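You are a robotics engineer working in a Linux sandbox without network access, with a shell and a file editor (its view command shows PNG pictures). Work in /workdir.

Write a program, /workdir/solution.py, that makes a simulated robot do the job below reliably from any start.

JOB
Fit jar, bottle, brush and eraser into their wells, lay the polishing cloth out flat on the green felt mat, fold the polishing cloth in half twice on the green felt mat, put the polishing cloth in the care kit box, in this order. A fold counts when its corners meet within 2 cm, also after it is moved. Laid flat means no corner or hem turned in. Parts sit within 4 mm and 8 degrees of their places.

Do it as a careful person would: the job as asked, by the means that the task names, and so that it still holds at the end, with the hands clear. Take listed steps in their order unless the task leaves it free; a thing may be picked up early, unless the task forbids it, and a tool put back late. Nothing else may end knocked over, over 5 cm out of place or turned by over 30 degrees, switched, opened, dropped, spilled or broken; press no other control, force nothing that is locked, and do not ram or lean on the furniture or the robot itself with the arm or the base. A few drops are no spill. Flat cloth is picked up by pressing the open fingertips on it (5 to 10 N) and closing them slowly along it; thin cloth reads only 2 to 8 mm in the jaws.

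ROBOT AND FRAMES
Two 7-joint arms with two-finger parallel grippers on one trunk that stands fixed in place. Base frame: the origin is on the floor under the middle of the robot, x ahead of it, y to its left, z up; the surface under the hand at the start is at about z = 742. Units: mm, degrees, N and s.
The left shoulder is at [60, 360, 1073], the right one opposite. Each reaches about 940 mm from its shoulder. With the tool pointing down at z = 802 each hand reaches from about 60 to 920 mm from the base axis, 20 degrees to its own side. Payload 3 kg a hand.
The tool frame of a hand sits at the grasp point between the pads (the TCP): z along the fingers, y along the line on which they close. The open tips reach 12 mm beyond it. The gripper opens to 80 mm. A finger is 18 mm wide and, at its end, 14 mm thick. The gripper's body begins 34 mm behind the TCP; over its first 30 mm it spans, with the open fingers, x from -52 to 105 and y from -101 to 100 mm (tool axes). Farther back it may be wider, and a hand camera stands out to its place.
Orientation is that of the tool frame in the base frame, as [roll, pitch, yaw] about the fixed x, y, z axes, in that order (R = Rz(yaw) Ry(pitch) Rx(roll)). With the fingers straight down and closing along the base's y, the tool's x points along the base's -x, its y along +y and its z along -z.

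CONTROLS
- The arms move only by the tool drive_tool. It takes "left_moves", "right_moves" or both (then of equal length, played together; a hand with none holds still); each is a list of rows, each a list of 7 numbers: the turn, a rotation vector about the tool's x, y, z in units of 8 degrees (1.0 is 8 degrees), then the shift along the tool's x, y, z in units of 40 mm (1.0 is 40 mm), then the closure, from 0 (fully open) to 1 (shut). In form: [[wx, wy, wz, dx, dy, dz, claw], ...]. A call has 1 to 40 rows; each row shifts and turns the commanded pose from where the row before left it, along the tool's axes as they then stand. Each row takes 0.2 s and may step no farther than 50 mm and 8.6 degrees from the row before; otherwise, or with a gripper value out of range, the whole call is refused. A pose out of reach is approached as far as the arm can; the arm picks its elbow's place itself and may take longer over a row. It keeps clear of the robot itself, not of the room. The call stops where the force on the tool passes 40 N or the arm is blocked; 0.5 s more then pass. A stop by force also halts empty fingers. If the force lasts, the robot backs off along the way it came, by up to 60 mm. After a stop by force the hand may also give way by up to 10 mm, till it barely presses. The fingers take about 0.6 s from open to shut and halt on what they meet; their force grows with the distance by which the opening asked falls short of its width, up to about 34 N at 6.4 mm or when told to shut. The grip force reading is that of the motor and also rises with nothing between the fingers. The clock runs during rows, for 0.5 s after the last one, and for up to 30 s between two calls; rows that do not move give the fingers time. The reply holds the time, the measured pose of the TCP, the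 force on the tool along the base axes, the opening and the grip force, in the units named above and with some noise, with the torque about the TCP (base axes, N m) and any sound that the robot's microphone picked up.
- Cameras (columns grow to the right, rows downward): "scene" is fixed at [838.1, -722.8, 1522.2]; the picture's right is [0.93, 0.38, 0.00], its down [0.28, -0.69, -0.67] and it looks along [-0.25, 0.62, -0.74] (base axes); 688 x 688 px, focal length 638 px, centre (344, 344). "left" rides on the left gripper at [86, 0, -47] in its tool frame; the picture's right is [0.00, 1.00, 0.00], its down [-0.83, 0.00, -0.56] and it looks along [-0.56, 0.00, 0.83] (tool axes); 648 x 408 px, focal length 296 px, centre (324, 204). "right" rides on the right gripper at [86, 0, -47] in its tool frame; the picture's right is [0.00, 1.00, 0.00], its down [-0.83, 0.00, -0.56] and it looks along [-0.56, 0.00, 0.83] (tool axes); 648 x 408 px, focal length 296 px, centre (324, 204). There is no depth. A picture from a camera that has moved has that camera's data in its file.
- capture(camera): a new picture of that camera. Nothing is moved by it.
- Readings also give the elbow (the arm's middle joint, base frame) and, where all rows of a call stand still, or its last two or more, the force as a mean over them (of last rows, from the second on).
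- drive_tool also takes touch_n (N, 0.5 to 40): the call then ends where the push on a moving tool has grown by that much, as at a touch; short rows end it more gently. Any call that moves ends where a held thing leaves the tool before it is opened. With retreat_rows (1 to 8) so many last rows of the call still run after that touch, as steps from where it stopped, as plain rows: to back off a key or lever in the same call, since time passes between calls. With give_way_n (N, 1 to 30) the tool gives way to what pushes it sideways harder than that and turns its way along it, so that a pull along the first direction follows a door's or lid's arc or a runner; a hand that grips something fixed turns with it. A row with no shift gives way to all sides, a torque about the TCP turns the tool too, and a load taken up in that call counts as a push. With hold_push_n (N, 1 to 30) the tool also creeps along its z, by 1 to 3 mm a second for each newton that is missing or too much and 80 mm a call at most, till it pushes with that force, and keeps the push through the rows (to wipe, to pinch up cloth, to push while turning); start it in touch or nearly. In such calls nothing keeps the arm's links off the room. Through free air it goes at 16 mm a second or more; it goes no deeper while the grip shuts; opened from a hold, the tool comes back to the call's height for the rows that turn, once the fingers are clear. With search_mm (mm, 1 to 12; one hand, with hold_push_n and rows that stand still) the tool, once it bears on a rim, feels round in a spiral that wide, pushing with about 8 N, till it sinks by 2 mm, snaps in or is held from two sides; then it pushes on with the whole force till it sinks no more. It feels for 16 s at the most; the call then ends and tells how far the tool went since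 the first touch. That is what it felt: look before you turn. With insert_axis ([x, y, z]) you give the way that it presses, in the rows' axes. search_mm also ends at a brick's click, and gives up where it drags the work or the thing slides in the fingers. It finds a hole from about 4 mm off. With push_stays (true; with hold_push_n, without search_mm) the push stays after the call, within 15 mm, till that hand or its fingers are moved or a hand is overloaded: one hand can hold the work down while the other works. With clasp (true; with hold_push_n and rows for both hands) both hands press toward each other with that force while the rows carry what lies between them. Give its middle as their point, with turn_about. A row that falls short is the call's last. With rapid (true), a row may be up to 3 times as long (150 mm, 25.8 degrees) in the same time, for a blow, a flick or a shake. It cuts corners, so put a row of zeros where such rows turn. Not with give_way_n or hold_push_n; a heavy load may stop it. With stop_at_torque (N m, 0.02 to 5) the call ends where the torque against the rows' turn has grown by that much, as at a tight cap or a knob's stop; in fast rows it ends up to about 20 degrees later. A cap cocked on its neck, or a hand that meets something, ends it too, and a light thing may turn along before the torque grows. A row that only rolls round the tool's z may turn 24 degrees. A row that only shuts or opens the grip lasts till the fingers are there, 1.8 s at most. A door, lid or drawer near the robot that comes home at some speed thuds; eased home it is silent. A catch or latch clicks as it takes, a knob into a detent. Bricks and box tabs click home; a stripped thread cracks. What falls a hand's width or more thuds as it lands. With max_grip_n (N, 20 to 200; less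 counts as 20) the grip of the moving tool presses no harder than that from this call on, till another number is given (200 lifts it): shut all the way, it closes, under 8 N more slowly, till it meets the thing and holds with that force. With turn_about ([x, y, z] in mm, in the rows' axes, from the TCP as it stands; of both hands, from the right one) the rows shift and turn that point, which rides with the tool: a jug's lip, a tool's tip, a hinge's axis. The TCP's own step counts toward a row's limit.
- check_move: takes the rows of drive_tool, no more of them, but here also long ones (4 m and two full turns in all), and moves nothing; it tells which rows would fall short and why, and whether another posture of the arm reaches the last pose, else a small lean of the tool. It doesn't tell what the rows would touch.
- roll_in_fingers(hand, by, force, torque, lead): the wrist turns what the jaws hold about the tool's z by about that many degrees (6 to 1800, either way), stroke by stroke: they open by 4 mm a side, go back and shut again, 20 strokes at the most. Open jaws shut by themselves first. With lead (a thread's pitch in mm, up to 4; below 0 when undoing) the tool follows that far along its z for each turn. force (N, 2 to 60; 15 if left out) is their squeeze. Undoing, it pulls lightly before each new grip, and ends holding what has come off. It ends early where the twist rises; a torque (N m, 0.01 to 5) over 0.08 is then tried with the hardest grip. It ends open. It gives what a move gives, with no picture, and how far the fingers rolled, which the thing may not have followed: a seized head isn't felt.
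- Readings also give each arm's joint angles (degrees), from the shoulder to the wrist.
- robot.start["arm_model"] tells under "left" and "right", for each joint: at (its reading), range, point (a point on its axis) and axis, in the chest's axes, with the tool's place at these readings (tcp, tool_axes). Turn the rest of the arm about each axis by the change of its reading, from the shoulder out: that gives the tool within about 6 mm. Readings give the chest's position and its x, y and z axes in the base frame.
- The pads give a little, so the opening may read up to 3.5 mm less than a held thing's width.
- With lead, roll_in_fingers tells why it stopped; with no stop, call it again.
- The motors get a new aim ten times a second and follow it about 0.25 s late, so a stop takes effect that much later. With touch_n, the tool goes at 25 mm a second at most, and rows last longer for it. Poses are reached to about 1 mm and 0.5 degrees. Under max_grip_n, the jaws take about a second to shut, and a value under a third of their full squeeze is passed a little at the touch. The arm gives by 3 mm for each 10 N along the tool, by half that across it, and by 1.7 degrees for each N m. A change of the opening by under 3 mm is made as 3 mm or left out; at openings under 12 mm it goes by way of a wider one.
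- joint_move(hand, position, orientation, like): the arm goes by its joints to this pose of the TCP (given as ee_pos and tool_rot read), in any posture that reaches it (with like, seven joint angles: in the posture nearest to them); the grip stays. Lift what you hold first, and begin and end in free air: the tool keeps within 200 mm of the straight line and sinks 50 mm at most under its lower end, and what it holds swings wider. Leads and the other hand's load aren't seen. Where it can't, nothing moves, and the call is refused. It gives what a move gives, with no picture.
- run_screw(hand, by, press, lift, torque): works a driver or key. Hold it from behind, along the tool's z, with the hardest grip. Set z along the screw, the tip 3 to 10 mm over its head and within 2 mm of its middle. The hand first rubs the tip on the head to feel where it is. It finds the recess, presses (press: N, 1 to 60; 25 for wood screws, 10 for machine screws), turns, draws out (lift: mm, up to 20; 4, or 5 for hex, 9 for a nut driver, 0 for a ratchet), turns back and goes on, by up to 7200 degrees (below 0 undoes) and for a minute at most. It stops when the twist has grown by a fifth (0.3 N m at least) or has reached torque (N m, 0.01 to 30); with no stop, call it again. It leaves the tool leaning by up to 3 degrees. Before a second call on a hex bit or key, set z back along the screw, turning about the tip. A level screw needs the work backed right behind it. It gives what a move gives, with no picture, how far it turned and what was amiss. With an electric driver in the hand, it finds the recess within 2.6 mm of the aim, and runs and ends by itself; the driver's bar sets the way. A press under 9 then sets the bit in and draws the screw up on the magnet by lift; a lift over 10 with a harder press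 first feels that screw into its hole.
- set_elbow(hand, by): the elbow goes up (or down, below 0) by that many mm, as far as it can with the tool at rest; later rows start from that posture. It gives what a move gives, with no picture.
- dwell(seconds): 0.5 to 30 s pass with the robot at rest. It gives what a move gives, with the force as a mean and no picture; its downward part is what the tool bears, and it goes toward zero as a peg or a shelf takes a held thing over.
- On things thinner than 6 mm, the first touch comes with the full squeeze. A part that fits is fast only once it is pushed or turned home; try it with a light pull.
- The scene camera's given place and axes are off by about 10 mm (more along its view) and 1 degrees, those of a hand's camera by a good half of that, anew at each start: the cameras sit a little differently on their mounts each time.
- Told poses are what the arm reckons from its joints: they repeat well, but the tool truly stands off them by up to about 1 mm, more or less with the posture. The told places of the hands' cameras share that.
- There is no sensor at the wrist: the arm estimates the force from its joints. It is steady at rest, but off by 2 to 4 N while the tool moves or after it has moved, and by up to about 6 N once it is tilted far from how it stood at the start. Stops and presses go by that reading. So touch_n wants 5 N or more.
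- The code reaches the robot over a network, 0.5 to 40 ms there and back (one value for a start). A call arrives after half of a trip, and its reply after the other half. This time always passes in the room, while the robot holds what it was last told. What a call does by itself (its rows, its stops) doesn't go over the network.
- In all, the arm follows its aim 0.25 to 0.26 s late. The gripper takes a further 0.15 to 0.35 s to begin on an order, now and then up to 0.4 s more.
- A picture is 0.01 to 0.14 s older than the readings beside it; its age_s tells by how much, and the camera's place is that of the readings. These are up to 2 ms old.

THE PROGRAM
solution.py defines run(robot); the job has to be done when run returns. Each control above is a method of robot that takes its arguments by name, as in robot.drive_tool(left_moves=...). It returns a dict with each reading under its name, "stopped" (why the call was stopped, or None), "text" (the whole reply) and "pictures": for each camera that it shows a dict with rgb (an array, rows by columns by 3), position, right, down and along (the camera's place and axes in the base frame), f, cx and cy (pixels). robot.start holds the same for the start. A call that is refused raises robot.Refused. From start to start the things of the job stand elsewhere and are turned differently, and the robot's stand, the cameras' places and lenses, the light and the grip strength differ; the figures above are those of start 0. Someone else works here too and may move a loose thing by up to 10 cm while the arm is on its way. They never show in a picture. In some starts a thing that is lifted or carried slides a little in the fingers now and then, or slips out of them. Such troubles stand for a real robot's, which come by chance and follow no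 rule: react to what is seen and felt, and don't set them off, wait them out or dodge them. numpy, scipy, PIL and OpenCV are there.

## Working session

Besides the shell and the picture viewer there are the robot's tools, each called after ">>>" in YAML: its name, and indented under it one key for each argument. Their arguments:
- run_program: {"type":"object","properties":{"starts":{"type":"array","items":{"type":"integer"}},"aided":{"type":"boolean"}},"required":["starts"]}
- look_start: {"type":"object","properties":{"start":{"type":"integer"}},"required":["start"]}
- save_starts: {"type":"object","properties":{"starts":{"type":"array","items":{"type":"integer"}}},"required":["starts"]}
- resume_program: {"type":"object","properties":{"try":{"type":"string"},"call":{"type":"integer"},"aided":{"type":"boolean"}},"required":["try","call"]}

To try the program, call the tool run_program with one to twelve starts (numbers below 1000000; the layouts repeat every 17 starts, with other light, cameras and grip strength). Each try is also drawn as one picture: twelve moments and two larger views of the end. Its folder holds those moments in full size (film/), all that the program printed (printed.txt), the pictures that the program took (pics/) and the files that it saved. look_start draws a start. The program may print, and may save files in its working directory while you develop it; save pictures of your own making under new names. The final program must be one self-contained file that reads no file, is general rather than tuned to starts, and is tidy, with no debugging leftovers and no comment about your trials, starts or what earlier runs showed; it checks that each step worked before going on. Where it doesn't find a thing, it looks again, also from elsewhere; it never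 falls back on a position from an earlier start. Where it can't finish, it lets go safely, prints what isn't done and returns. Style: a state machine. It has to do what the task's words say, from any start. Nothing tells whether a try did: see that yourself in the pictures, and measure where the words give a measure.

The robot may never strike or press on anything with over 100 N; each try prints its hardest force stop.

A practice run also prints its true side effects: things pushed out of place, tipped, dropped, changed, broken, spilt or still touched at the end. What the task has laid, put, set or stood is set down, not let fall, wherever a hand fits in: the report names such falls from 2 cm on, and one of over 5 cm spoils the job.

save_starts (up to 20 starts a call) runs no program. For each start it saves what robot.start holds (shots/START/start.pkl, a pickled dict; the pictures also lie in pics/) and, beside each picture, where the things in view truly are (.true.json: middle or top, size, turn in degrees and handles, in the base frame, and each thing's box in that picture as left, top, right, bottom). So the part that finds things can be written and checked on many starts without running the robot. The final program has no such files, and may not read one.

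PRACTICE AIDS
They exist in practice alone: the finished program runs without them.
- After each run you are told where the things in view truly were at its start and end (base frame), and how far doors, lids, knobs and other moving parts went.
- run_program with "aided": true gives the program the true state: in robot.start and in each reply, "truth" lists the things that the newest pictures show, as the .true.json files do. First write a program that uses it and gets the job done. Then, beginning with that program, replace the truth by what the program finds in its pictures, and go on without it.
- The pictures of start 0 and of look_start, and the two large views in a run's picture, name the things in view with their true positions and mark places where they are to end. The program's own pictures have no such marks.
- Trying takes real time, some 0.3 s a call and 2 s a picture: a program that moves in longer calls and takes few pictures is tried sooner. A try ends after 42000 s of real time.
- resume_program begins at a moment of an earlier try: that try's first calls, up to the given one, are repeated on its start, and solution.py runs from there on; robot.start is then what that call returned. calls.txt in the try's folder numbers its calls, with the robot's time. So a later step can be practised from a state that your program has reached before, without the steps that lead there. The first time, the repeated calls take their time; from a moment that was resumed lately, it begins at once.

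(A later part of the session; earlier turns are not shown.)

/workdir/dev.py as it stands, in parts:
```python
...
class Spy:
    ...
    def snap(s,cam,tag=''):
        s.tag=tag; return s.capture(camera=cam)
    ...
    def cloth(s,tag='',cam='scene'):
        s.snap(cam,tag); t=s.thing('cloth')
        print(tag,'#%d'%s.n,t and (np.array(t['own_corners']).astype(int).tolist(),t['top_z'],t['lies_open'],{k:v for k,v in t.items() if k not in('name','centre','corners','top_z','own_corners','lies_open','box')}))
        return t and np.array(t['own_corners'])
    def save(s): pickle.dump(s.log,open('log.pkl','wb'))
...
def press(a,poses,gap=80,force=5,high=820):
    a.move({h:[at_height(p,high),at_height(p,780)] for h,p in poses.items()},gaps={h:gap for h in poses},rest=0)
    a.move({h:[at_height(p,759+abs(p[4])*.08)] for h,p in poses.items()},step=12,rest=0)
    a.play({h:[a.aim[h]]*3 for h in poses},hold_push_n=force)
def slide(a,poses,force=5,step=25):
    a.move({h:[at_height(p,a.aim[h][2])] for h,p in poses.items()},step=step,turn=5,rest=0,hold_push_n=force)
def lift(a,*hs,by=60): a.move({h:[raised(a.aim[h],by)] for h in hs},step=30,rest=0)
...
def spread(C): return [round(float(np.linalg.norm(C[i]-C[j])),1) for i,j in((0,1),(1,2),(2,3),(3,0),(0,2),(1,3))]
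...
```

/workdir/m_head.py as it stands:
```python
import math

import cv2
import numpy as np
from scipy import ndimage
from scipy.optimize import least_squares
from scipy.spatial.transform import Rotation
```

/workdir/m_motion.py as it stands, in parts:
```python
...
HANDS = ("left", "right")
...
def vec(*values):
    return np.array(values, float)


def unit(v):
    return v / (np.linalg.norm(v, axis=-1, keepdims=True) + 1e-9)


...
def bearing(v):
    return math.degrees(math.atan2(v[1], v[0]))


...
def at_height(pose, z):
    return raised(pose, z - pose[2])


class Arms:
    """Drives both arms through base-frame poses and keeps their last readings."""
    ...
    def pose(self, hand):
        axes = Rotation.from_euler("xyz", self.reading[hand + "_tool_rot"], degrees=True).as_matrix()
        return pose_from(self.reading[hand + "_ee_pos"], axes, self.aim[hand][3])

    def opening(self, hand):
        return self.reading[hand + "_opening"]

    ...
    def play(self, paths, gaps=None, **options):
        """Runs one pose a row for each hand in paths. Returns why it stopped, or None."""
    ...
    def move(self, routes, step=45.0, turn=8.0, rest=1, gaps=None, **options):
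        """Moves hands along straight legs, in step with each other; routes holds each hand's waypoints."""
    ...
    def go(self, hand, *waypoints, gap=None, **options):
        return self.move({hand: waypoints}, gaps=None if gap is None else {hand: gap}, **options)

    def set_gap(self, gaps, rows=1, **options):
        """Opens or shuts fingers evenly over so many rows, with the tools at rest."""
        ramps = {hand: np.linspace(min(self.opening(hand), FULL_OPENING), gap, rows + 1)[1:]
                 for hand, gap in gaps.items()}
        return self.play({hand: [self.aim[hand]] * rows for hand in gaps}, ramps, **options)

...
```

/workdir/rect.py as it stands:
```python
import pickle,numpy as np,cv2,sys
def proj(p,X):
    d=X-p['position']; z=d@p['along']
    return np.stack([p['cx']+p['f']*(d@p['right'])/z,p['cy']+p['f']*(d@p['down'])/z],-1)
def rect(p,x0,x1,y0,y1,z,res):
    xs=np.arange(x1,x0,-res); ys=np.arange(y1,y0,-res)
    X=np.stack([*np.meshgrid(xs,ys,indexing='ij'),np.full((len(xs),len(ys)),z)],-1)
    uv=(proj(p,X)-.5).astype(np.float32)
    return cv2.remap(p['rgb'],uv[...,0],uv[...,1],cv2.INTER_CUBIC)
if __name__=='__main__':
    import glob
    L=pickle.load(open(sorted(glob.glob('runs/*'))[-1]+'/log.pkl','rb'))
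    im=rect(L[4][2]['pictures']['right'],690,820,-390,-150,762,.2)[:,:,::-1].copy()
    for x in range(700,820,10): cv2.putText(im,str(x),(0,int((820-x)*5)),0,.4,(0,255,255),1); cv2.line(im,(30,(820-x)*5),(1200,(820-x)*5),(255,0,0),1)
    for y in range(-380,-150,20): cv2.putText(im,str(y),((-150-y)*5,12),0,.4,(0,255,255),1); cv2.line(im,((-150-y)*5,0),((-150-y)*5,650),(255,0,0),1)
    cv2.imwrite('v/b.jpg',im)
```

View /workdir/v/a.jpg

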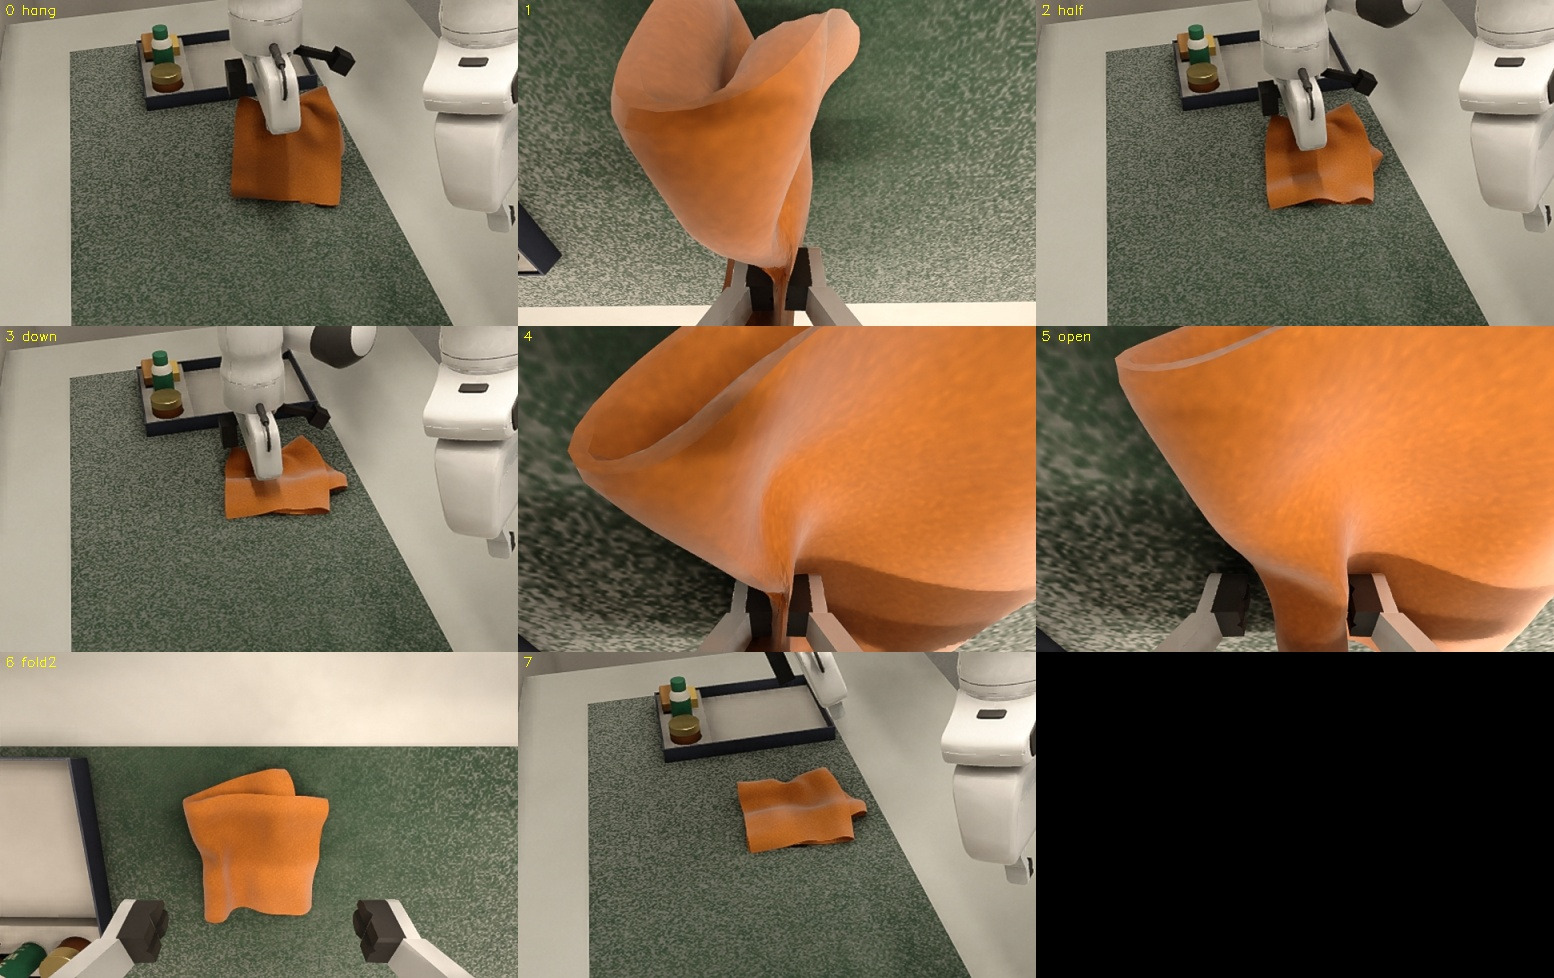

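```bash
cd /workdir; cat >> dev.py <<'E'
def sync(a,*hs):
    for h in hs: a.aim[h]=a.pose(h)
def gather2(a,poses,gap=80,force=12,rows=12,low=761,grip=200):
    a.move({h:[at_height(p,low+abs(p[4])*.08)] for h,p in poses.items()},step=15,rest=0,gaps={h:gap for h in poses})
    a.play({h:[a.aim[h]]*4 for h in poses},hold_push_n=force)
    for _ in range(4):
        g=max(a.opening(h) for h in poses); n=max(1,round(rows*g/gap))
        if not a.play({h:[a.aim[h]]*(n+1) for h in poses},{h:[*np.linspace(min(a.opening(h),80),0,n+1)[1:],0] for h in poses},hold_push_n=force,max_grip_n=grip): break
    print('gather',{h:(a.opening(h),a.pose(h).round(1).tolist()) for h in poses})
E
cat > solution.py <<'E'
exec(open('/workdir/dev.py').read())
def run(robot):
    r=Spy(robot); a=Arms(r)
    try:
        C=r.cloth('0')[:,:2]
        L=(C[0]+C[3])/2; R=(C[1]+C[2])/2; u=unit(L-R); d=vec(-u[1],u[0]); yaw=bearing(u)-90
        M=(L+R)/2
        P={'left':vec(*(M+d*22),0,yaw-180,20,0),'right':vec(*(M+d*122),0,yaw,20,0)}
        a.move({'left':[vec(*(M-d*10+u*60),860,yaw-180,20,0)],'right':[vec(*(M+d*170),860,yaw,20,0)]},gaps={'left':80,'right':80})
        r.cloth('near')
        a.move({h:[at_height(P[h],800)] for h in HANDS},step=20); r.cloth('over')
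        if max(np.linalg.norm(a.pose(h)[:2]-P[h][:2]) for h in HANDS)>5: return
        gather2(a,P); r.cloth('pinched'); r.snap('left'); r.snap('right')
        def both(*pts,**k): a.move({h:[vec(*(P[h][:2]-u*s),z,*P[h][3:]) for s,z in pts] for h in HANDS},**k)
        both((0,800),step=20); sync(a,*HANDS)
        both((0,820),(-30,880),step=20,rest=2); r.cloth('hang'); r.snap('left'); r.snap('right')
        both((-10,860),(30,815),step=15,rest=0); r.cloth('half')
        both((65,783),(85,768),step=15,rest=0); r.cloth('down'); r.snap('left')
        a.set_gap({h:40 for h in HANDS},rows=3); both((105,820),step=20)
        a.move({'left':[vec(700,300,950,-150,10,0)],'right':[vec(560,-80,900,0,10,0)]},gaps={'left':80,'right':80})
        a.go('right',vec(580,-20,950,0,-20,0),gap=80); print(spread(r.cloth('fold2','right'))); r.snap('scene')
    finally: r.save()
E
```

```text
(no output)
```

>>> resume_program:
  try: "015_start10"
  call: 177
  aided: true

```text
start 10: the program ran to its end; ended at 291 s after 28 calls; force stops 0; side effects: none; picture: runs/020_start10/film.png
truly, at the start (base frame, mm): shoe cream jar middle [737.0, -102.0, 763.0], turned 55.0 degrees; sole wash bottle middle [649.0, -152.0, 788.0], turned -33.0 degrees; polish brush middle [583.0, -143.0, 760.0], turned -86.0 degrees; suede eraser middle [587.0, -61.0, 758.0], turned -165.0 degrees; polishing cloth middle [727.0, 243.0, 753.0], its own corners [[623.0, 332.0, 744.0], [550.0, 220.0, 743.0], [834.0, 187.0, 743.0], [899.0, 280.0, 749.0]], 39% lying open; green felt mat top [710.0, -15.0, 742.0], turned 90.0 degrees; care kit box top [616.0, -320.0, 746.0], turned -90.0 degrees; care kit box middle [655.0, -320.0, 755.0], turned -90.0 degrees
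truly, at the end (base frame, mm): shoe cream jar middle [758.0, -256.0, 771.0], turned 28.0 degrees; sole wash bottle middle [757.0, -312.0, 796.0], turned -44.0 degrees; polish brush middle [775.0, -378.0, 768.0], turned -90.0 degrees; polishing cloth middle [623.0, -30.0, 751.0], its own corners [[694.0, 54.0, 743.0], [685.0, -21.0, 743.0], [695.0, -11.0, 743.0], [701.0, 46.0, 743.0]], 28% lying open; green felt mat top [710.0, -15.0, 742.0], turned 90.0 degrees; sale header middle [780.0, 560.0, 781.0], turned -90.0 degrees; care kit box middle [655.0, -321.0, 755.0], turned -90.0 degrees
0 #1 ([[690, 158, 743], [688, -147, 745], [692, -142, 746], [692, 164, 745]], 763.0, 0.51, {})
near #3 ([[690, 158, 743], [688, -147, 745], [692, -142, 746], [692, 164, 745]], 763.0, 0.51, {})
over #5 ([[690, 158, 743], [688, -147, 745], [692, -142, 746], [692, 164, 745]], 763.0, 0.51, {})
gather {'left': (3.6, [664.7, 6.6, 759.3, -180.1, 19.2, 0.0]), 'right': (3.2, [575.4, 11.7, 758.6, -0.2, 20.2, 0.5])}
pinched #10 ([[695, 131, 743], [686, -124, 747], [697, -107, 744], [700, 121, 746]], 777.0, 0.41, {})
hang #15 ([[685, 68, 743], [685, 1, 743], [695, 22, 751], [691, 61, 750]], 896.0, 0.14, {})
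half #19 ([[685, 69, 743], [684, -7, 745], [692, 9, 744], [692, 58, 744]], 831.0, 0.18, {})
down #21 ([[693, 53, 743], [685, -21, 743], [695, -11, 743], [700, 44, 743]], 796.0, 0.22, {})
fold2 #27 ([[694, 54, 743], [685, -21, 743], [695, -11, 743], [701, 46, 743]], 776.0, 0.28, {})
[75.5, 14.1, 57.3, 10.6, 65.0, 68.9]
```

```bash
cd /workdir; python3 vw.py - 4 0.65; cat $(ls -d runs/* | tail -1)/trace.txt | grep -v pic | cut -c1-360
```

```text
#2 t=262.9 real 12 n=19   | l [700.0, 67.4, 860.7] [179.8, 20.1, -0.3] F[-0.7, -1.1, -1.3] o79.8 g0 | r [520.1, 9.4, 860.8] [179.8, 20.2, 179.7] F[2.4, 1.1, -1.8] o79.8 g0
#4 t=264.7 real 4 n=6   | l [667.5, 8.2, 801.4] [179.8, 20.1, -0.2] F[1.1, 0.2, 0.8] o79.8 g0 | r [568.7, 8.9, 799.8] [179.8, 20.1, 179.7] F[0.9, -0.9, 0.5] o79.8 g0
#6 t=265.9 real 7 n=3   | l [667.9, 8.1, 764.1] [179.8, 20.1, -0.3] F[-0.6, -0.5, 1.3] o79.8 g0 | r [568.4, 9.9, 763.0] [179.8, 20.2, 179.7] F[1.7, 0.1, -0.3] o79.8 g0
#7 t=267.2 real 14 n=4 {'hold_push_n': 12}  | l [666.2, 7.8, 759.0] [179.9, 19.7, -0.2] F[2.3, 0.6, 11.8] o79.8 g0 | r [571.5, 9.8, 758.2] [180.0, 20.2, 179.7] F[-1.6, -3.3, 13.0] o80.0 g1
#8 t=273.2 real 62 n=13 {'hold_push_n': 12, 'max_grip_n': 200} stopped in row 11 (right hand): the held thing left the tool; the commanded pose is now the measured one | l [664.8, 6.8, 759.6] [-179.9, 19.5, -0.1] F[0.8, -1.4, 2.4] o5.0 g1 | r [574.0, 10.5, 759.1] [179.7, 20.1, 179.8] F[1.8, -1.0, 2.1] o6.8 g0
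#9 t=274.6 real 16 n=2 {'hold_push_n': 12, 'max_grip_n': 200}  | l [664.7, 6.6, 759.3] [180.0, 19.2, -0.1] F[1.4, 0.0, 11.1] o3.6 g43 | r [575.4, 11.7, 758.6] [179.5, 20.2, 179.8] F[-0.3, -1.2, 9.7] o3.2 g41
#13 t=276.0 real 14 n=4   | l [664.8, 8.2, 796.2] [-179.8, 20.5, 0.0] F[-6.9, -1.1, -0.5] o3.6 g43 | r [570.5, 7.5, 798.0] [-179.9, 20.3, 179.9] F[6.5, 0.6, -1.1] o3.2 g40
#14 t=278.1 real 18 n=8   | l [666.9, 37.8, 878.6] [180.0, 20.3, -0.4] F[-11.2, -1.6, -0.1] o3.6 g43 | r [571.1, 37.4, 880.3] [179.9, 20.1, 179.7] F[13.3, -0.6, -1.1] o3.2 g41
#18 t=280.2 real 21 n=7   | l [665.9, -21.9, 813.6] [180.0, 20.4, -0.4] F[-13.0, -1.2, 0.1] o3.6 g43 | r [570.2, -22.0, 816.0] [179.8, 20.2, 179.6] F[13.8, 0.2, 0.0] o3.2 g40
#20 t=281.7 real 17 n=6   | l [666.1, -62.7, 778.4] [180.0, 20.3, -0.4] F[-12.7, -0.4, 0.5] o3.6 g43 | r [570.4, -65.9, 777.2] [179.8, 20.3, 179.7] F[13.1, 1.6, 1.1] o3.2 g41 left hand out of reach, approached as far as the arm can: row 5 (row 5: the arm is stretched; short by 7.0 mm and 0.0 degrees)
#23 t=284.8 real 30 n=3   | l [665.5, -63.7, 777.7] [-179.9, 20.3, -0.4] F[1.4, 0.1, 0.5] o39.6 g0 | r [571.9, -66.0, 777.6] [179.8, 20.3, 179.7] F[0.2, 0.2, -0.5] o40.0 g0
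#24 t=285.7 real 10 n=4   | l [668.9, -65.6, 798.1] [-180.0, 19.8, -0.5] F[1.7, -0.9, 0.2] o39.6 g0 | r [565.6, -78.6, 809.1] [-179.8, 19.6, 179.9] F[1.5, -1.2, -1.7] o40.0 g0 left hand out of reach, approached as far as the arm can: row 2 (row 2: the arm is stretched; short by 19.0 mm and 0.0 degrees)
#25 t=289.0 real 10 n=11   | l [700.5, 331.3, 927.1] [179.9, 10.2, 30.0] F[1.3, -0.3, 1.0] o79.6 g0 | r [557.9, -63.0, 889.7] [180.0, 9.9, 179.9] F[2.7, -0.2, -0.5] o80.0 g0
#26 t=290.6 real 4 n=5   | r [578.6, -2.3, 940.0] [-180.0, -20.3, -179.9] F[1.0, -1.7, -0.2] o80.0 g0
```

View /workdir/v/a.jpg

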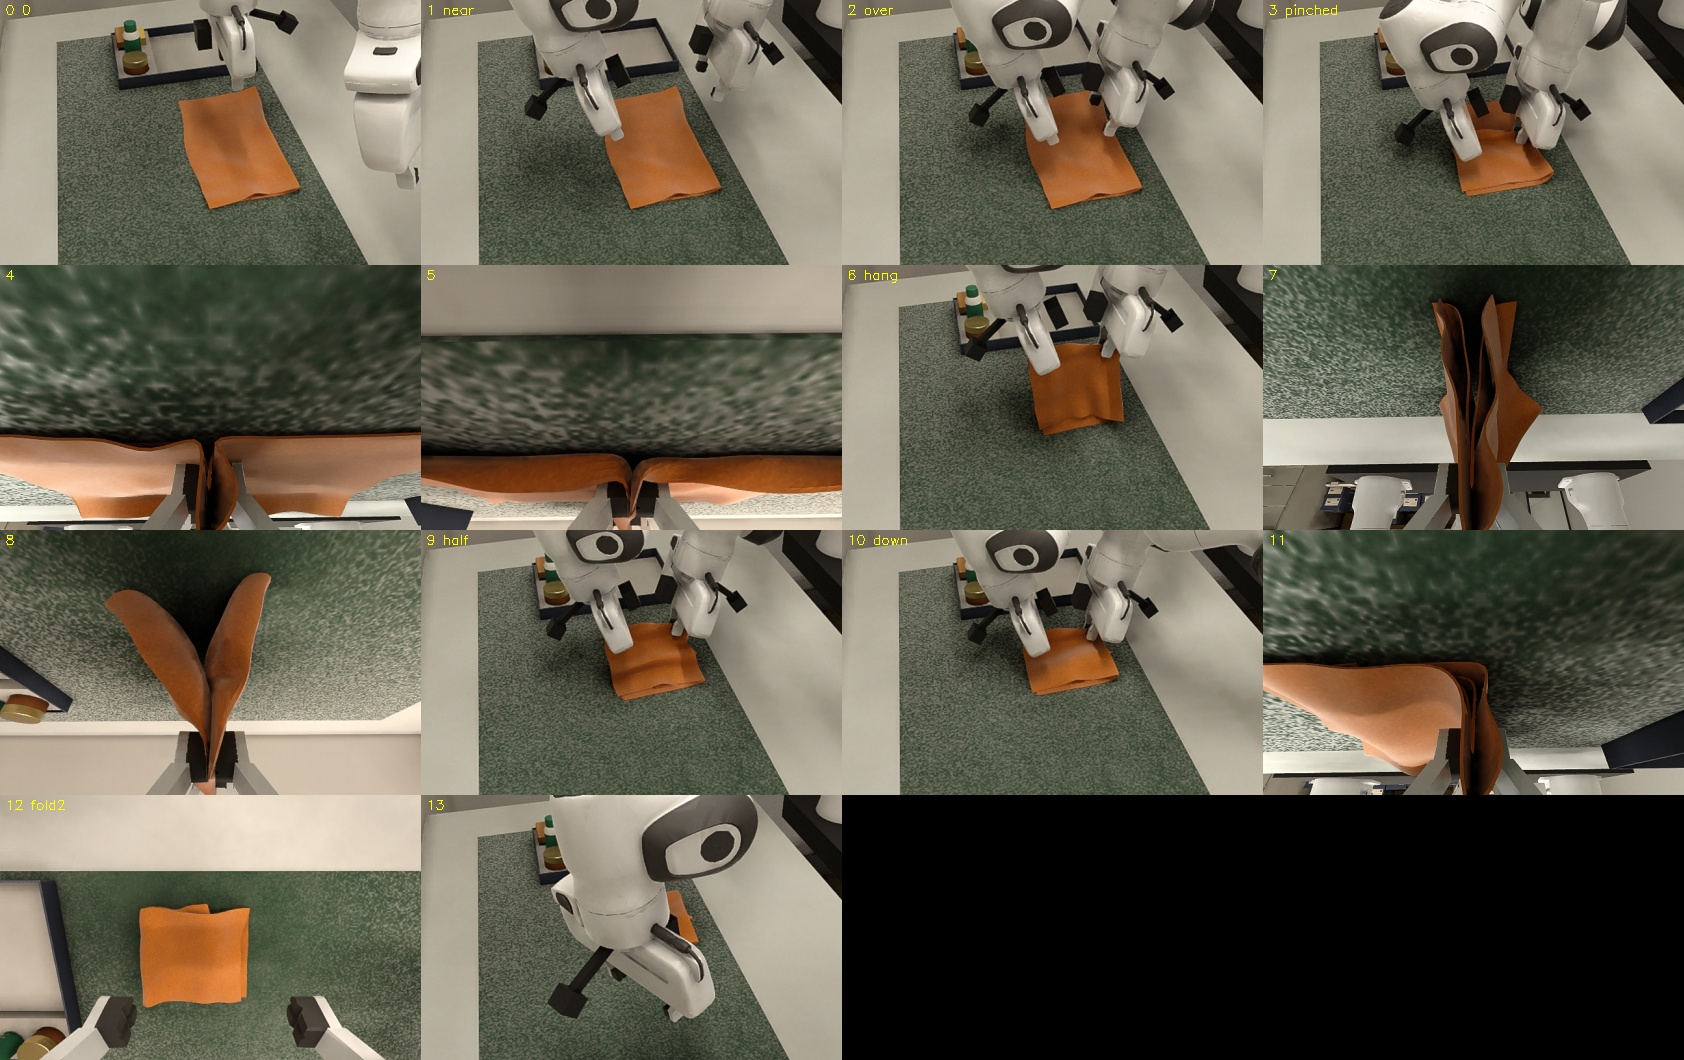

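```bash
cd /workdir; cat > solution.py <<'E'
exec(open('/workdir/dev.py').read())
def run(robot):
    r=Spy(robot); a=Arms(r)
    try:
        C=r.cloth('0')[:,:2]
        L=(C[0]+C[3])/2; R=(C[1]+C[2])/2; u=unit(L-R); d=vec(-u[1],u[0]); yaw=bearing(u)-90
        M=(L+R)/2
        P={'left':vec(*(M+d*22),0,yaw-180,6,0),'right':vec(*(M+d*127),0,yaw,22,0)}
        a.move({'left':[vec(*(M-d*10+u*60),860,yaw-180,6,0)],'right':[vec(*(M+d*170),860,yaw,22,0)]},gaps={'left':80,'right':80})
        a.move({h:[at_height(P[h],800)] for h in HANDS},step=20); r.cloth('over')
        if max(np.linalg.norm(a.pose(h)[:2]-P[h][:2]) for h in HANDS)>5: return
        gather2(a,P,force=16); r.cloth('pinched'); r.snap('left'); r.snap('right')
        P={h:vec(*a.pose(h)[:3],*P[h][3:]) for h in HANDS}
        def both(*pts,**k): a.move({h:[vec(*(P[h][:2]-u*s),z,*P[h][3:]) for s,z in pts] for h in HANDS},**k)
        both((0,800),step=20); sync(a,*HANDS)
        both((0,860),(-30,915),(-110,915),step=25,rest=2); r.cloth('hang'); r.snap('left'); r.snap('right')
        both((-100,890),(-50,865),step=15,rest=0); r.cloth('touch')
        both((-10,840),(35,800),step=15,rest=0); r.cloth('half')
        both((60,778),(75,768),step=15,rest=0); r.cloth('down'); r.snap('left')
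        a.set_gap({h:40 for h in HANDS},rows=3); both((95,820),step=20)
        a.move({'left':[vec(600,400,950,-90,0,0)],'right':[vec(560,-80,900,0,10,0)]},gaps={'left':80,'right':80})
        a.go('right',vec(580,0,950,0,-20,0),gap=80); print(spread(r.cloth('fold2','right'))); r.snap('scene')
    finally: r.save()
E
```

```text
(no output)
```

>>> resume_program:
  try: "015_start10"
  call: 177
  aided: true

```text
start 10: the program ran to its end; ended at 305 s after 31 calls; force stops 0; side effects: none; picture: runs/021_start10/film.png
truly, at the start (base frame, mm): shoe cream jar middle [737.0, -102.0, 763.0], turned 55.0 degrees; sole wash bottle middle [649.0, -152.0, 788.0], turned -33.0 degrees; polish brush middle [583.0, -143.0, 760.0], turned -86.0 degrees; suede eraser middle [587.0, -61.0, 758.0], turned -165.0 degrees; polishing cloth middle [727.0, 243.0, 753.0], its own corners [[623.0, 332.0, 744.0], [550.0, 220.0, 743.0], [834.0, 187.0, 743.0], [899.0, 280.0, 749.0]], 39% lying open; green felt mat top [710.0, -15.0, 742.0], turned 90.0 degrees; care kit box top [616.0, -320.0, 746.0], turned -90.0 degrees; care kit box middle [655.0, -320.0, 755.0], turned -90.0 degrees
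truly, at the end (base frame, mm): shoe cream jar middle [758.0, -256.0, 771.0], turned 28.0 degrees; sole wash bottle middle [757.0, -312.0, 796.0], turned -44.0 degrees; polish brush middle [775.0, -378.0, 768.0], turned -90.0 degrees; suede eraser middle [734.0, -379.0, 766.0], turned -90.0 degrees; polishing cloth middle [589.0, 13.0, 752.0], its own corners [[548.0, 131.0, 743.0], [604.0, 70.0, 743.0], [663.0, 77.0, 743.0], [634.0, 97.0, 755.0]], 30% lying open; green felt mat top [710.0, -15.0, 742.0], turned 90.0 degrees; care kit box top [616.0, -321.0, 746.0], turned -90.0 degrees; sale header middle [780.0, 560.0, 781.0], turned -90.0 degrees; care kit box middle [655.0, -321.0, 755.0], turned -90.0 degrees
0 #1 ([[690, 158, 743], [688, -147, 745], [692, -142, 746], [692, 164, 745]], 763.0, 0.51, {})
over #4 ([[690, 158, 743], [688, -147, 745], [692, -142, 746], [692, 164, 745]], 763.0, 0.51, {})
gather {'left': (0.0, [680.4, 18.3, 757.2, -178.4, 4.5, 0.6]), 'right': (2.0, [575.8, 8.7, 758.5, 0.5, 21.4, 0.1])}
pinched #11 ([[685, 154, 743], [676, -145, 746], [676, -135, 746], [680, 157, 747]], 762.0, 0.46, {})
hang #16 ([[596, 145, 743], [605, 74, 743], [641, 82, 749], [614, 153, 743]], 917.0, 0.16, {})
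touch #20 ([[596, 147, 743], [607, 74, 746], [650, 86, 743], [612, 156, 743]], 868.0, 0.19, {})
half #22 ([[569, 153, 743], [605, 69, 743], [657, 100, 743], [617, 132, 743]], 803.0, 0.27, {})
down #24 ([[548, 131, 743], [604, 70, 743], [663, 77, 743], [633, 97, 754]], 782.0, 0.3, {})
fold2 #30 ([[548, 131, 743], [604, 70, 743], [663, 77, 743], [634, 97, 755]], 778.0, 0.3, {})
[82.8, 59.4, 37.2, 93.3, 127.0, 42.1]
```

```bash
cd /workdir; python3 vw.py - 4 0.65; cat $(ls -d runs/* | tail -1)/trace.txt | grep -v pic | cut -c1-400
```

```text
#2 t=262.3 real 11 n=19   | l [700.5, 67.2, 860.8] [-179.9, 6.1, -0.2] F[-0.8, -1.1, -0.7] o79.8 g0 | r [520.7, 9.3, 860.5] [179.5, 21.8, 179.8] F[2.0, 1.3, -1.7] o79.8 g0
#3 t=266.4 real 11 n=6   | l [667.6, 8.3, 801.6] [-179.9, 6.1, -0.2] F[0.0, 1.1, 0.7] o79.8 g0 | r [563.9, 8.8, 800.4] [179.7, 22.2, 179.8] F[0.3, -0.1, -0.8] o79.8 g0
#5 t=267.2 real 2 n=3   | l [667.5, 8.3, 801.6] [-179.9, 6.1, -0.2] F[0.1, 0.9, 0.8] o79.8 g0 | r [563.4, 9.1, 788.5] [179.7, 22.2, 179.8] F[1.4, -0.1, 0.0] o79.8 g0 left hand out of reach, approached as far as the arm can: row 1 (row 1: the arm would meet the other arm; short by 13.0 mm and 0.0 degrees)
#6 t=268.5 real 5 n=4 {'hold_push_n': 16}  | l [665.6, 8.0, 784.3] [180.0, 6.1, -0.2] F[-0.5, 0.1, -0.3] o79.8 g0 | r [572.7, 9.4, 766.3] [179.7, 22.2, 179.8] F[0.5, 0.5, -1.1] o79.8 g0
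#7 t=270.9 real 20 n=13 {'hold_push_n': 16, 'max_grip_n': 200} stopped in row 5 (right hand): the arm was blocked (hand on the other arm); the commanded pose is now the measured one | l [670.2, 12.8, 772.7] [179.8, 5.8, 0.6] F[-0.6, -0.4, -0.5] o46.8 g0 | r [575.0, 10.7, 758.9] [179.9, 21.6, -179.9] F[0.5, -0.2, 1.4] o45.2 g0 the left forearm leant on something, up to 37 N hardest press of base, t
#8 t=272.6 real 20 n=8 {'hold_push_n': 16, 'max_grip_n': 200} stopped in row 3 (right hand): the arm was blocked (hand on the other arm); the commanded pose is now the measured one | l [674.1, 14.9, 764.6] [179.5, 5.4, 0.9] F[-0.1, -0.4, 0.0] o26.8 g0 | r [573.8, 9.7, 758.7] [-180.0, 21.3, -179.5] F[1.2, -1.1, 0.9] o22.2 g1 the left forearm leant on something, up to 38 N hardest press of base, tru
#9 t=274.8 real 28 n=5 {'hold_push_n': 16, 'max_grip_n': 200} stopped in row 3 (right hand): the held thing left the tool; the commanded pose is now the measured one | l [678.2, 17.3, 758.1] [179.6, 4.8, 1.4] F[1.3, -0.4, 2.1] o1.6 g2 | r [574.6, 8.2, 758.8] [-180.0, 21.3, -179.5] F[0.2, -1.2, 1.4] o6.2 g0 the left forearm leant on something, up to 35 N hardest press of base, trunk or arm so far: 
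#10 t=280.5 real 84 n=2 {'hold_push_n': 16, 'max_grip_n': 200}  | l [680.4, 18.3, 757.2] [179.4, 4.5, 1.6] F[-5.5, -0.9, 16.8] o0.0 g16 | r [575.8, 8.7, 758.5] [179.9, 21.4, -179.5] F[1.7, -0.9, 17.4] o2.0 g42 the right wrist leant on something, up to 21 N hardest press of base, trunk or arm so far: 34 N stops so far: 2
#14 t=281.9 real 21 n=4   | l [677.2, 16.1, 793.6] [-180.0, 6.4, -0.5] F[0.4, 0.5, -0.3] o0.0 g16 | r [577.1, 8.6, 797.6] [180.0, 21.8, 179.7] F[0.4, 0.2, -1.1] o2.0 g42 the right wrist leant on something, up to 19 N hardest press of base, trunk or arm so far: 34 N stops so far: 2
#15 t=285.6 real 46 n=12   | l [681.8, 127.8, 915.3] [180.0, 6.3, 0.0] F[0.9, -0.5, 0.2] o0.0 g15 | r [575.7, 118.4, 915.0] [-179.9, 22.3, 179.7] F[0.7, -0.7, -0.4] o2.0 g42 hardest press of base, trunk or arm so far: 34 N stops so far: 2
#19 t=287.4 real 18 n=6   | l [682.2, 68.0, 865.2] [180.0, 6.3, 0.0] F[1.6, 0.5, -1.1] o0.0 g15 | r [576.1, 59.0, 865.9] [-179.9, 22.3, 179.7] F[1.2, -0.9, -0.4] o2.0 g42 hardest press of base, trunk or arm so far: 34 N stops so far: 2
#21 t=289.8 real 34 n=9   | l [680.8, -16.7, 799.3] [-180.0, 6.3, 0.0] F[0.9, 0.2, 1.0] o0.0 g15 | r [575.7, -25.8, 801.1] [-179.9, 22.2, 179.7] F[1.7, -0.5, -0.1] o2.0 g42 hardest press of base, trunk or arm so far: 34 N stops so far: 2
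#23 t=291.6 real 23 n=5   | l [680.5, -56.8, 767.8] [179.9, 6.3, 0.0] F[0.2, -1.3, -0.5] o0.0 g15 | r [575.9, -66.3, 769.0] [-179.9, 22.3, 179.7] F[0.5, 0.1, 0.2] o2.0 g42 hardest press of base, trunk or arm so far: 34 N stops so far: 2
#26 t=298.2 real 52 n=3   | l [680.3, -57.1, 767.6] [179.9, 6.3, -0.1] F[0.1, -1.1, -0.4] o40.0 g0 | r [576.1, -66.7, 769.0] [-179.9, 22.3, 179.7] F[0.6, -0.4, -0.2] o40.0 g0 hardest press of base, trunk or arm so far: 34 N stops so far: 2
#27 t=300.3 real 9 n=4   | l [681.0, -77.2, 820.0] [179.9, 6.3, -0.1] F[-0.4, -0.4, -0.8] o40.0 g0 | r [575.9, -86.5, 820.5] [-179.9, 22.3, 179.7] F[1.4, -1.4, -1.3] o40.0 g0 hardest press of base, trunk or arm so far: 34 N stops so far: 2
#28 t=303.6 real 6 n=13   | l [601.1, 399.3, 949.6] [-179.8, 0.1, 89.8] F[0.1, -0.7, -0.7] o80.0 g0 | r [560.1, -80.0, 901.1] [179.9, 10.3, -180.0] F[1.3, -0.8, -0.5] o80.0 g0 hardest press of base, trunk or arm so far: 34 N stops so far: 2
#29 t=305.1 real 3 n=5   | r [580.0, -0.1, 950.9] [-179.7, -19.9, -179.9] F[1.4, -0.7, -0.7] o80.0 g0 hardest press of base, trunk or arm so far: 34 N stops so far: 2
```

View /workdir/v/a.jpg

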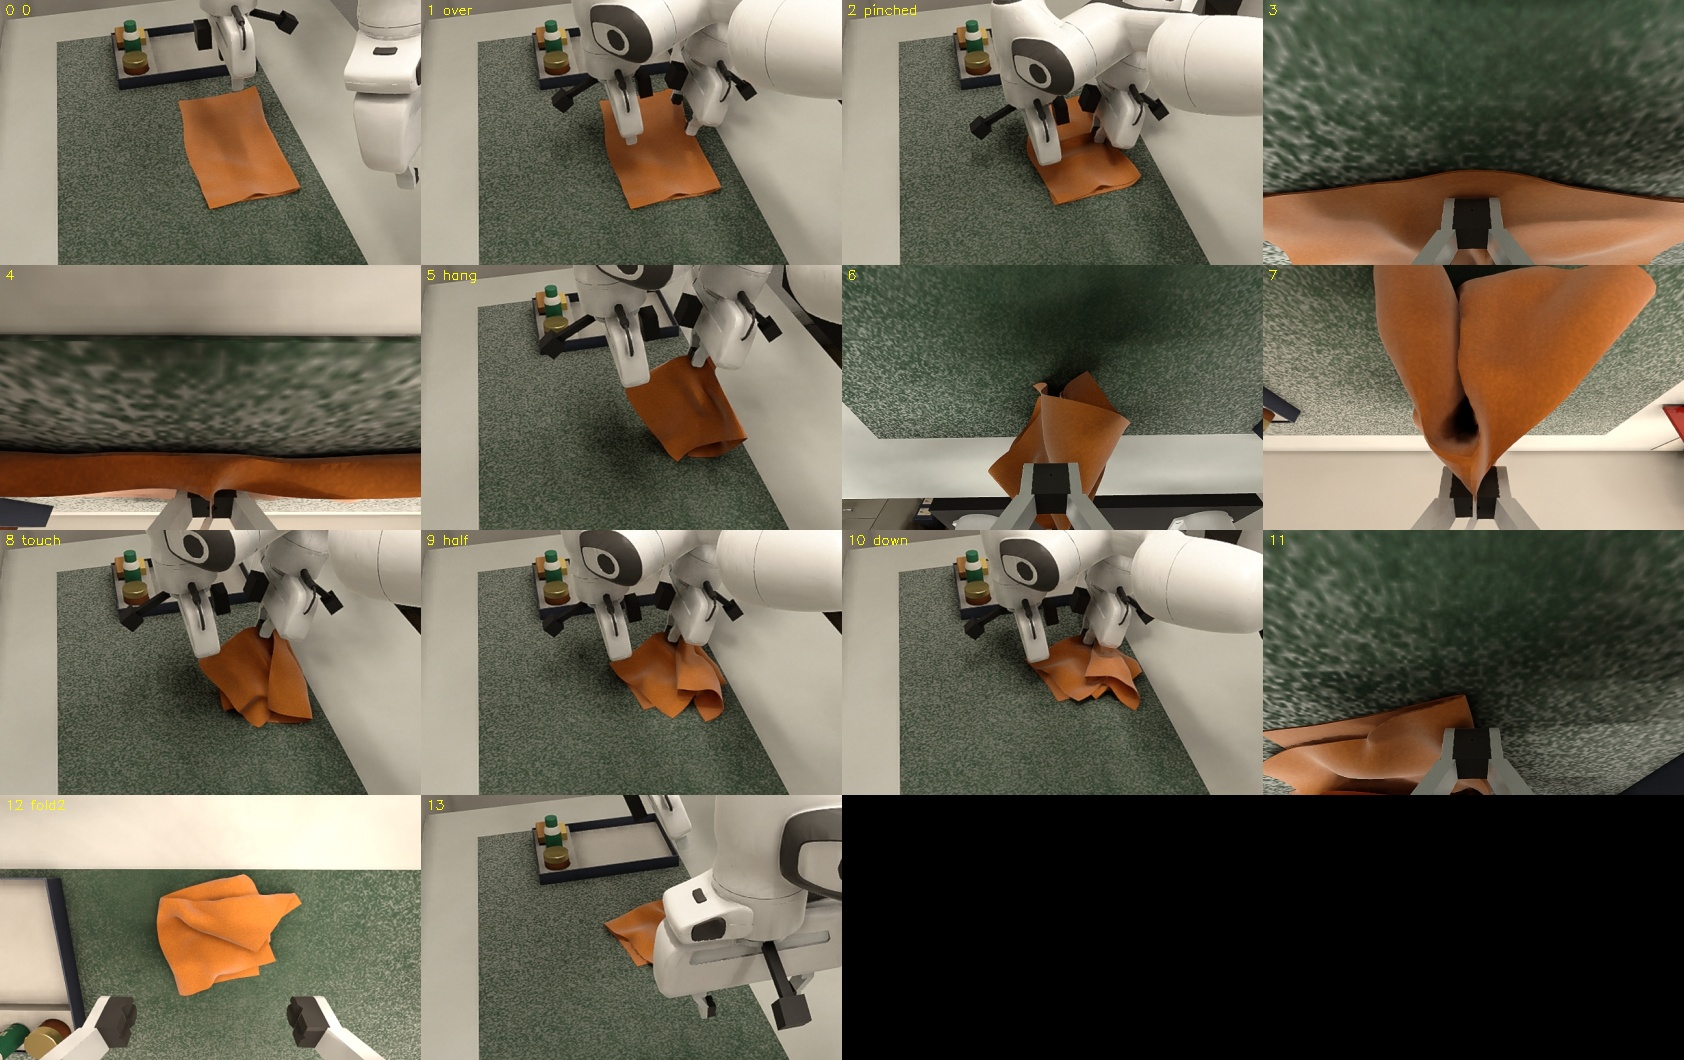

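```bash
cd /workdir; cat > solution.py <<'E'
exec(open('/workdir/dev.py').read())
def run(robot):
    r=Spy(robot); a=Arms(r)
    try:
        C=r.cloth('0')[:,:2]
        L=(C[0]+C[3])/2; R=(C[1]+C[2])/2; u=unit(L-R); d=vec(-u[1],u[0]); yaw=bearing(u)-90
        h='right'
        P=vec(*((L+R)/2+d*70),0,yaw,0,0)
        press(a,{h:P}); 
        slide(a,{h:vec(650,5,0,45,0,0)}); r.cloth('45')
        slide(a,{h:vec(680,0,0,90,0,0)}); lift(a,h); sync(a,h)
        a.go(h,vec(680,-130,880,90,20,0)); C=r.cloth('turned')[:,:2]; r.snap(h)
        L=(C[0]+C[3])/2; R=(C[1]+C[2])/2; u=unit(L-R); d=vec(-u[1],u[0]); yaw=bearing(u)-90
        M=(L+R)/2
        P={'left':vec(*(M+d*22),0,yaw-180,20,0),'right':vec(*(M+d*127),0,yaw,20,0)}
        a.move({'left':[vec(*(M-d*40),860,yaw-180,20,0)],'right':[vec(*(M+d*170),860,yaw,20,0)]},gaps={'left':80,'right':80})
        a.move({h:[at_height(P[h],800)] for h in HANDS},step=20); r.cloth('over')
        if max(np.linalg.norm(a.pose(h)[:2]-P[h][:2]) for h in HANDS)>5: return
        gather2(a,P,force=16); r.cloth('pinched'); r.snap('left'); r.snap('right')
        P={h:vec(*a.pose(h)[:3],*P[h][3:]) for h in HANDS}
        def both(*pts,**k): a.move({h:[vec(*(P[h][:2]+u*s),z,*P[h][3:]) for s,z in pts] for h in HANDS},**k)
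        both((0,800),step=20); sync(a,*HANDS)
        both((0,860),(-30,915),(-90,915),step=25,rest=2); r.cloth('hang'); r.snap('left'); r.snap('right')
        both((-80,890),(-30,865),step=15,rest=0); r.cloth('touch')
        both((10,840),(55,800),step=15,rest=0); r.cloth('half')
        both((80,778),(95,768),step=15,rest=0); r.cloth('down'); r.snap('left')
        a.set_gap({h:40 for h in HANDS},rows=3); both((115,820),step=20)
        a.move({'left':[vec(500,400,950,-45,0,0)],'right':[vec(580,-80,900,80,10,0)]},gaps={'left':80,'right':80})
        a.go('right',vec(600,0,950,0,-20,0),gap=80); print(spread(r.cloth('fold2','right'))); r.snap('scene')
    finally: r.save()
E
```

```text
(no output)
```

>>> resume_program:
  try: "015_start10"
  call: 177
  aided: true

```text
start 10: the program ran to its end; ended at 311 s after 38 calls; force stops 0; side effects: none; picture: runs/022_start10/film.png
truly, at the start (base frame, mm): shoe cream jar middle [737.0, -102.0, 763.0], turned 55.0 degrees; sole wash bottle middle [649.0, -152.0, 788.0], turned -33.0 degrees; polish brush middle [583.0, -143.0, 760.0], turned -86.0 degrees; suede eraser middle [587.0, -61.0, 758.0], turned -165.0 degrees; polishing cloth middle [727.0, 243.0, 753.0], its own corners [[623.0, 332.0, 744.0], [550.0, 220.0, 743.0], [834.0, 187.0, 743.0], [899.0, 280.0, 749.0]], 39% lying open; green felt mat top [710.0, -15.0, 742.0], turned 90.0 degrees; care kit box top [616.0, -320.0, 746.0], turned -90.0 degrees; care kit box middle [655.0, -320.0, 755.0], turned -90.0 degrees
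truly, at the end (base frame, mm): shoe cream jar middle [758.0, -256.0, 771.0], turned 28.0 degrees; sole wash bottle middle [757.0, -312.0, 796.0], turned -44.0 degrees; polish brush middle [775.0, -378.0, 768.0], turned -90.0 degrees; suede eraser middle [734.0, -379.0, 766.0], turned -90.0 degrees; polishing cloth middle [630.0, -4.0, 749.0], its own corners [[696.0, 78.0, 745.0], [734.0, 23.0, 746.0], [704.0, 62.0, 746.0], [691.0, 74.0, 743.0]], 30% lying open; green felt mat top [710.0, -15.0, 742.0], turned 90.0 degrees; care kit box top [616.0, -321.0, 746.0], turned -90.0 degrees; sale header middle [780.0, 560.0, 781.0], turned -90.0 degrees; care kit box middle [655.0, -321.0, 755.0], turned -90.0 degrees
0 #1 ([[690, 158, 743], [688, -147, 745], [692, -142, 746], [692, 164, 745]], 763.0, 0.51, {})
45 #6 ([[600, 161, 743], [807, -60, 745], [806, -55, 746], [597, 166, 745]], 763.0, 0.53, {})
turned #10 ([[533, 75, 743], [837, 62, 745], [832, 66, 746], [527, 77, 745]], 763.0, 0.51, {})
over #14 ([[533, 75, 743], [837, 62, 745], [832, 66, 746], [527, 77, 745]], 763.0, 0.51, {})
gather {'left': (4.4, [681.8, 42.2, 759.1, -92.2, 20.1, 0.5]), 'right': (7.6, [678.5, -50.8, 758.3, 87.7, 20.2, -0.2])}
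pinched #18 ([[575, 83, 743], [808, 60, 746], [798, 62, 746], [576, 82, 745]], 781.0, 0.4, {})
hang #23 ([[790, 74, 795], [792, 4, 760], [802, 37, 787], [777, 63, 785]], 937.0, 0.11, {})
touch #27 ([[716, 78, 743], [770, 5, 745], [748, 40, 743], [711, 69, 743]], 887.0, 0.13, {})
half #29 ([[713, 74, 744], [762, 12, 747], [735, 51, 743], [698, 73, 743]], 822.0, 0.23, {})
down #31 ([[695, 79, 745], [734, 24, 746], [701, 63, 746], [691, 75, 743]], 791.0, 0.25, {})
fold2 #37 ([[696, 78, 745], [734, 23, 746], [704, 62, 746], [691, 74, 743]], 777.0, 0.3, {})
[66.9, 49.2, 17.9, 6.7, 17.9, 66.8]
```

```bash
cd /workdir; python3 vw.py - 4 0.65; cat $(ls -d runs/* | tail -1)/trace.txt | grep -v pic | cut -c1-400
```

```text
#2 t=259.1 real 2 n=3   | r [620.7, 8.9, 779.7] [-180.0, 0.0, 179.6] F[0.8, -0.4, -1.5] o79.8 g0
#3 t=260.0 real 4 n=2   | r [620.6, 9.2, 759.3] [-180.0, 0.0, 179.6] F[1.0, -0.8, 0.3] o79.8 g0
#4 t=261.1 real 12 n=3 {'hold_push_n': 5}  | r [620.9, 9.2, 756.4] [179.9, 0.1, 179.6] F[-0.3, -1.2, 4.7] o79.8 g0
#5 t=263.7 real 29 n=10 {'hold_push_n': 5}  | r [650.3, 5.4, 756.3] [179.9, 0.1, -134.9] F[0.0, -2.3, 4.5] o79.8 g0
#7 t=266.0 real 24 n=9 {'hold_push_n': 5}  | r [679.2, 0.6, 756.5] [180.0, 0.2, -90.2] F[-0.1, -0.8, 5.8] o79.8 g0
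#8 t=267.0 real 6 n=2   | r [679.3, -0.7, 813.4] [179.9, 0.1, -89.7] F[1.7, -1.7, -0.9] o79.8 g0
#9 t=268.5 real 3 n=5   | r [679.3, -130.7, 880.3] [-179.7, 19.8, -90.1] F[1.6, -0.9, -0.9] o79.8 g0
#12 t=271.8 real 6 n=10   | l [683.1, 110.7, 861.2] [-179.9, 20.1, 87.9] F[0.6, -1.3, -0.6] o79.8 g0 | r [675.5, -99.3, 860.6] [179.7, 19.9, -92.3] F[1.7, -2.0, 0.2] o79.8 g0
#13 t=273.5 real 5 n=6   | l [680.2, 48.2, 801.5] [-179.9, 20.1, 87.9] F[0.0, -0.8, -0.2] o79.8 g0 | r [676.9, -57.0, 801.1] [-179.9, 19.8, -92.6] F[2.2, -1.0, -0.8] o79.8 g0
#15 t=274.7 real 5 n=3   | l [680.0, 48.1, 764.2] [-179.9, 20.2, 87.8] F[1.7, 1.0, -0.2] o79.8 g0 | r [677.3, -56.7, 763.5] [-179.9, 19.8, -92.6] F[0.8, -1.5, -0.2] o79.8 g0
#16 t=276.0 real 14 n=4 {'hold_push_n': 16}  | l [682.0, 45.0, 759.1] [179.9, 20.1, 88.0] F[-1.5, 2.7, 13.9] o79.8 g0 | r [678.0, -52.5, 758.4] [-179.9, 19.7, -92.6] F[-0.1, -5.6, 15.0] o79.8 g0
#17 t=285.1 real 143 n=13 {'hold_push_n': 16, 'max_grip_n': 200}  | l [681.8, 42.2, 759.1] [179.5, 20.1, 87.8] F[-3.0, -0.1, 16.1] o4.4 g12 | r [678.5, -50.8, 758.3] [-179.8, 20.2, -92.3] F[-0.3, -2.7, 17.9] o7.6 g16
#21 t=287.1 real 33 n=4   | l [681.0, 43.1, 794.8] [-179.5, 19.9, 87.7] F[-0.1, -1.3, -1.2] o4.2 g11 | r [676.9, -51.1, 796.3] [179.8, 19.6, -92.4] F[1.9, -0.8, -0.8] o3.2 g43
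#22 t=289.8 real 44 n=11   | l [771.1, 38.4, 914.8] [-180.0, 20.0, 87.6] F[0.0, -1.8, 0.8] o4.2 g10 | r [768.5, -55.5, 914.9] [179.9, 20.2, -92.4] F[2.6, -1.6, 0.1] o3.2 g43
#26 t=291.8 real 31 n=6   | l [711.3, 41.0, 864.4] [-180.0, 20.1, 87.6] F[1.0, -2.4, -0.5] o4.2 g11 | r [708.7, -52.5, 865.2] [-180.0, 20.2, -92.4] F[1.2, -0.9, 0.6] o3.2 g43
#28 t=294.3 real 43 n=9   | l [626.4, 43.9, 799.4] [-180.0, 20.1, 87.6] F[1.2, -0.8, -0.7] o4.2 g10 | r [623.5, -48.8, 800.8] [180.0, 20.2, -92.3] F[1.8, 0.0, -0.9] o3.2 g44
#30 t=295.9 real 25 n=5   | l [586.6, 44.9, 768.6] [179.9, 20.1, 87.5] F[0.8, -2.8, 1.3] o4.6 g12 | r [585.8, -46.8, 772.2] [-179.5, 20.3, -92.2] F[5.0, -1.1, 6.5] o3.6 g44
#33 t=303.2 real 97 n=3   | l [587.0, 45.3, 767.5] [-180.0, 20.1, 87.6] F[1.1, -1.7, -0.7] o39.6 g0 | r [585.7, -46.7, 773.3] [-179.4, 20.3, -92.1] F[2.6, -0.5, -0.2] o40.4 g0
#34 t=304.5 real 9 n=4   | l [565.8, 46.6, 819.5] [-180.0, 20.1, 87.6] F[0.5, -0.2, -0.2] o39.6 g0 | r [564.5, -46.5, 820.5] [-179.9, 20.3, -92.3] F[1.9, -1.0, -0.7] o40.4 g0
#35 t=307.8 real 5 n=10   | l [500.5, 398.5, 949.2] [-180.0, 0.1, 135.0] F[1.1, -1.2, -0.8] o79.6 g0 | r [580.3, -80.1, 900.3] [179.9, 10.3, -100.0] F[1.5, -0.9, -0.1] o80.0 g0
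#36 t=310.7 real 5 n=12   | r [599.8, -0.5, 950.5] [-179.9, -20.1, 179.9] F[2.1, -1.7, 0.9] o80.0 g0
```

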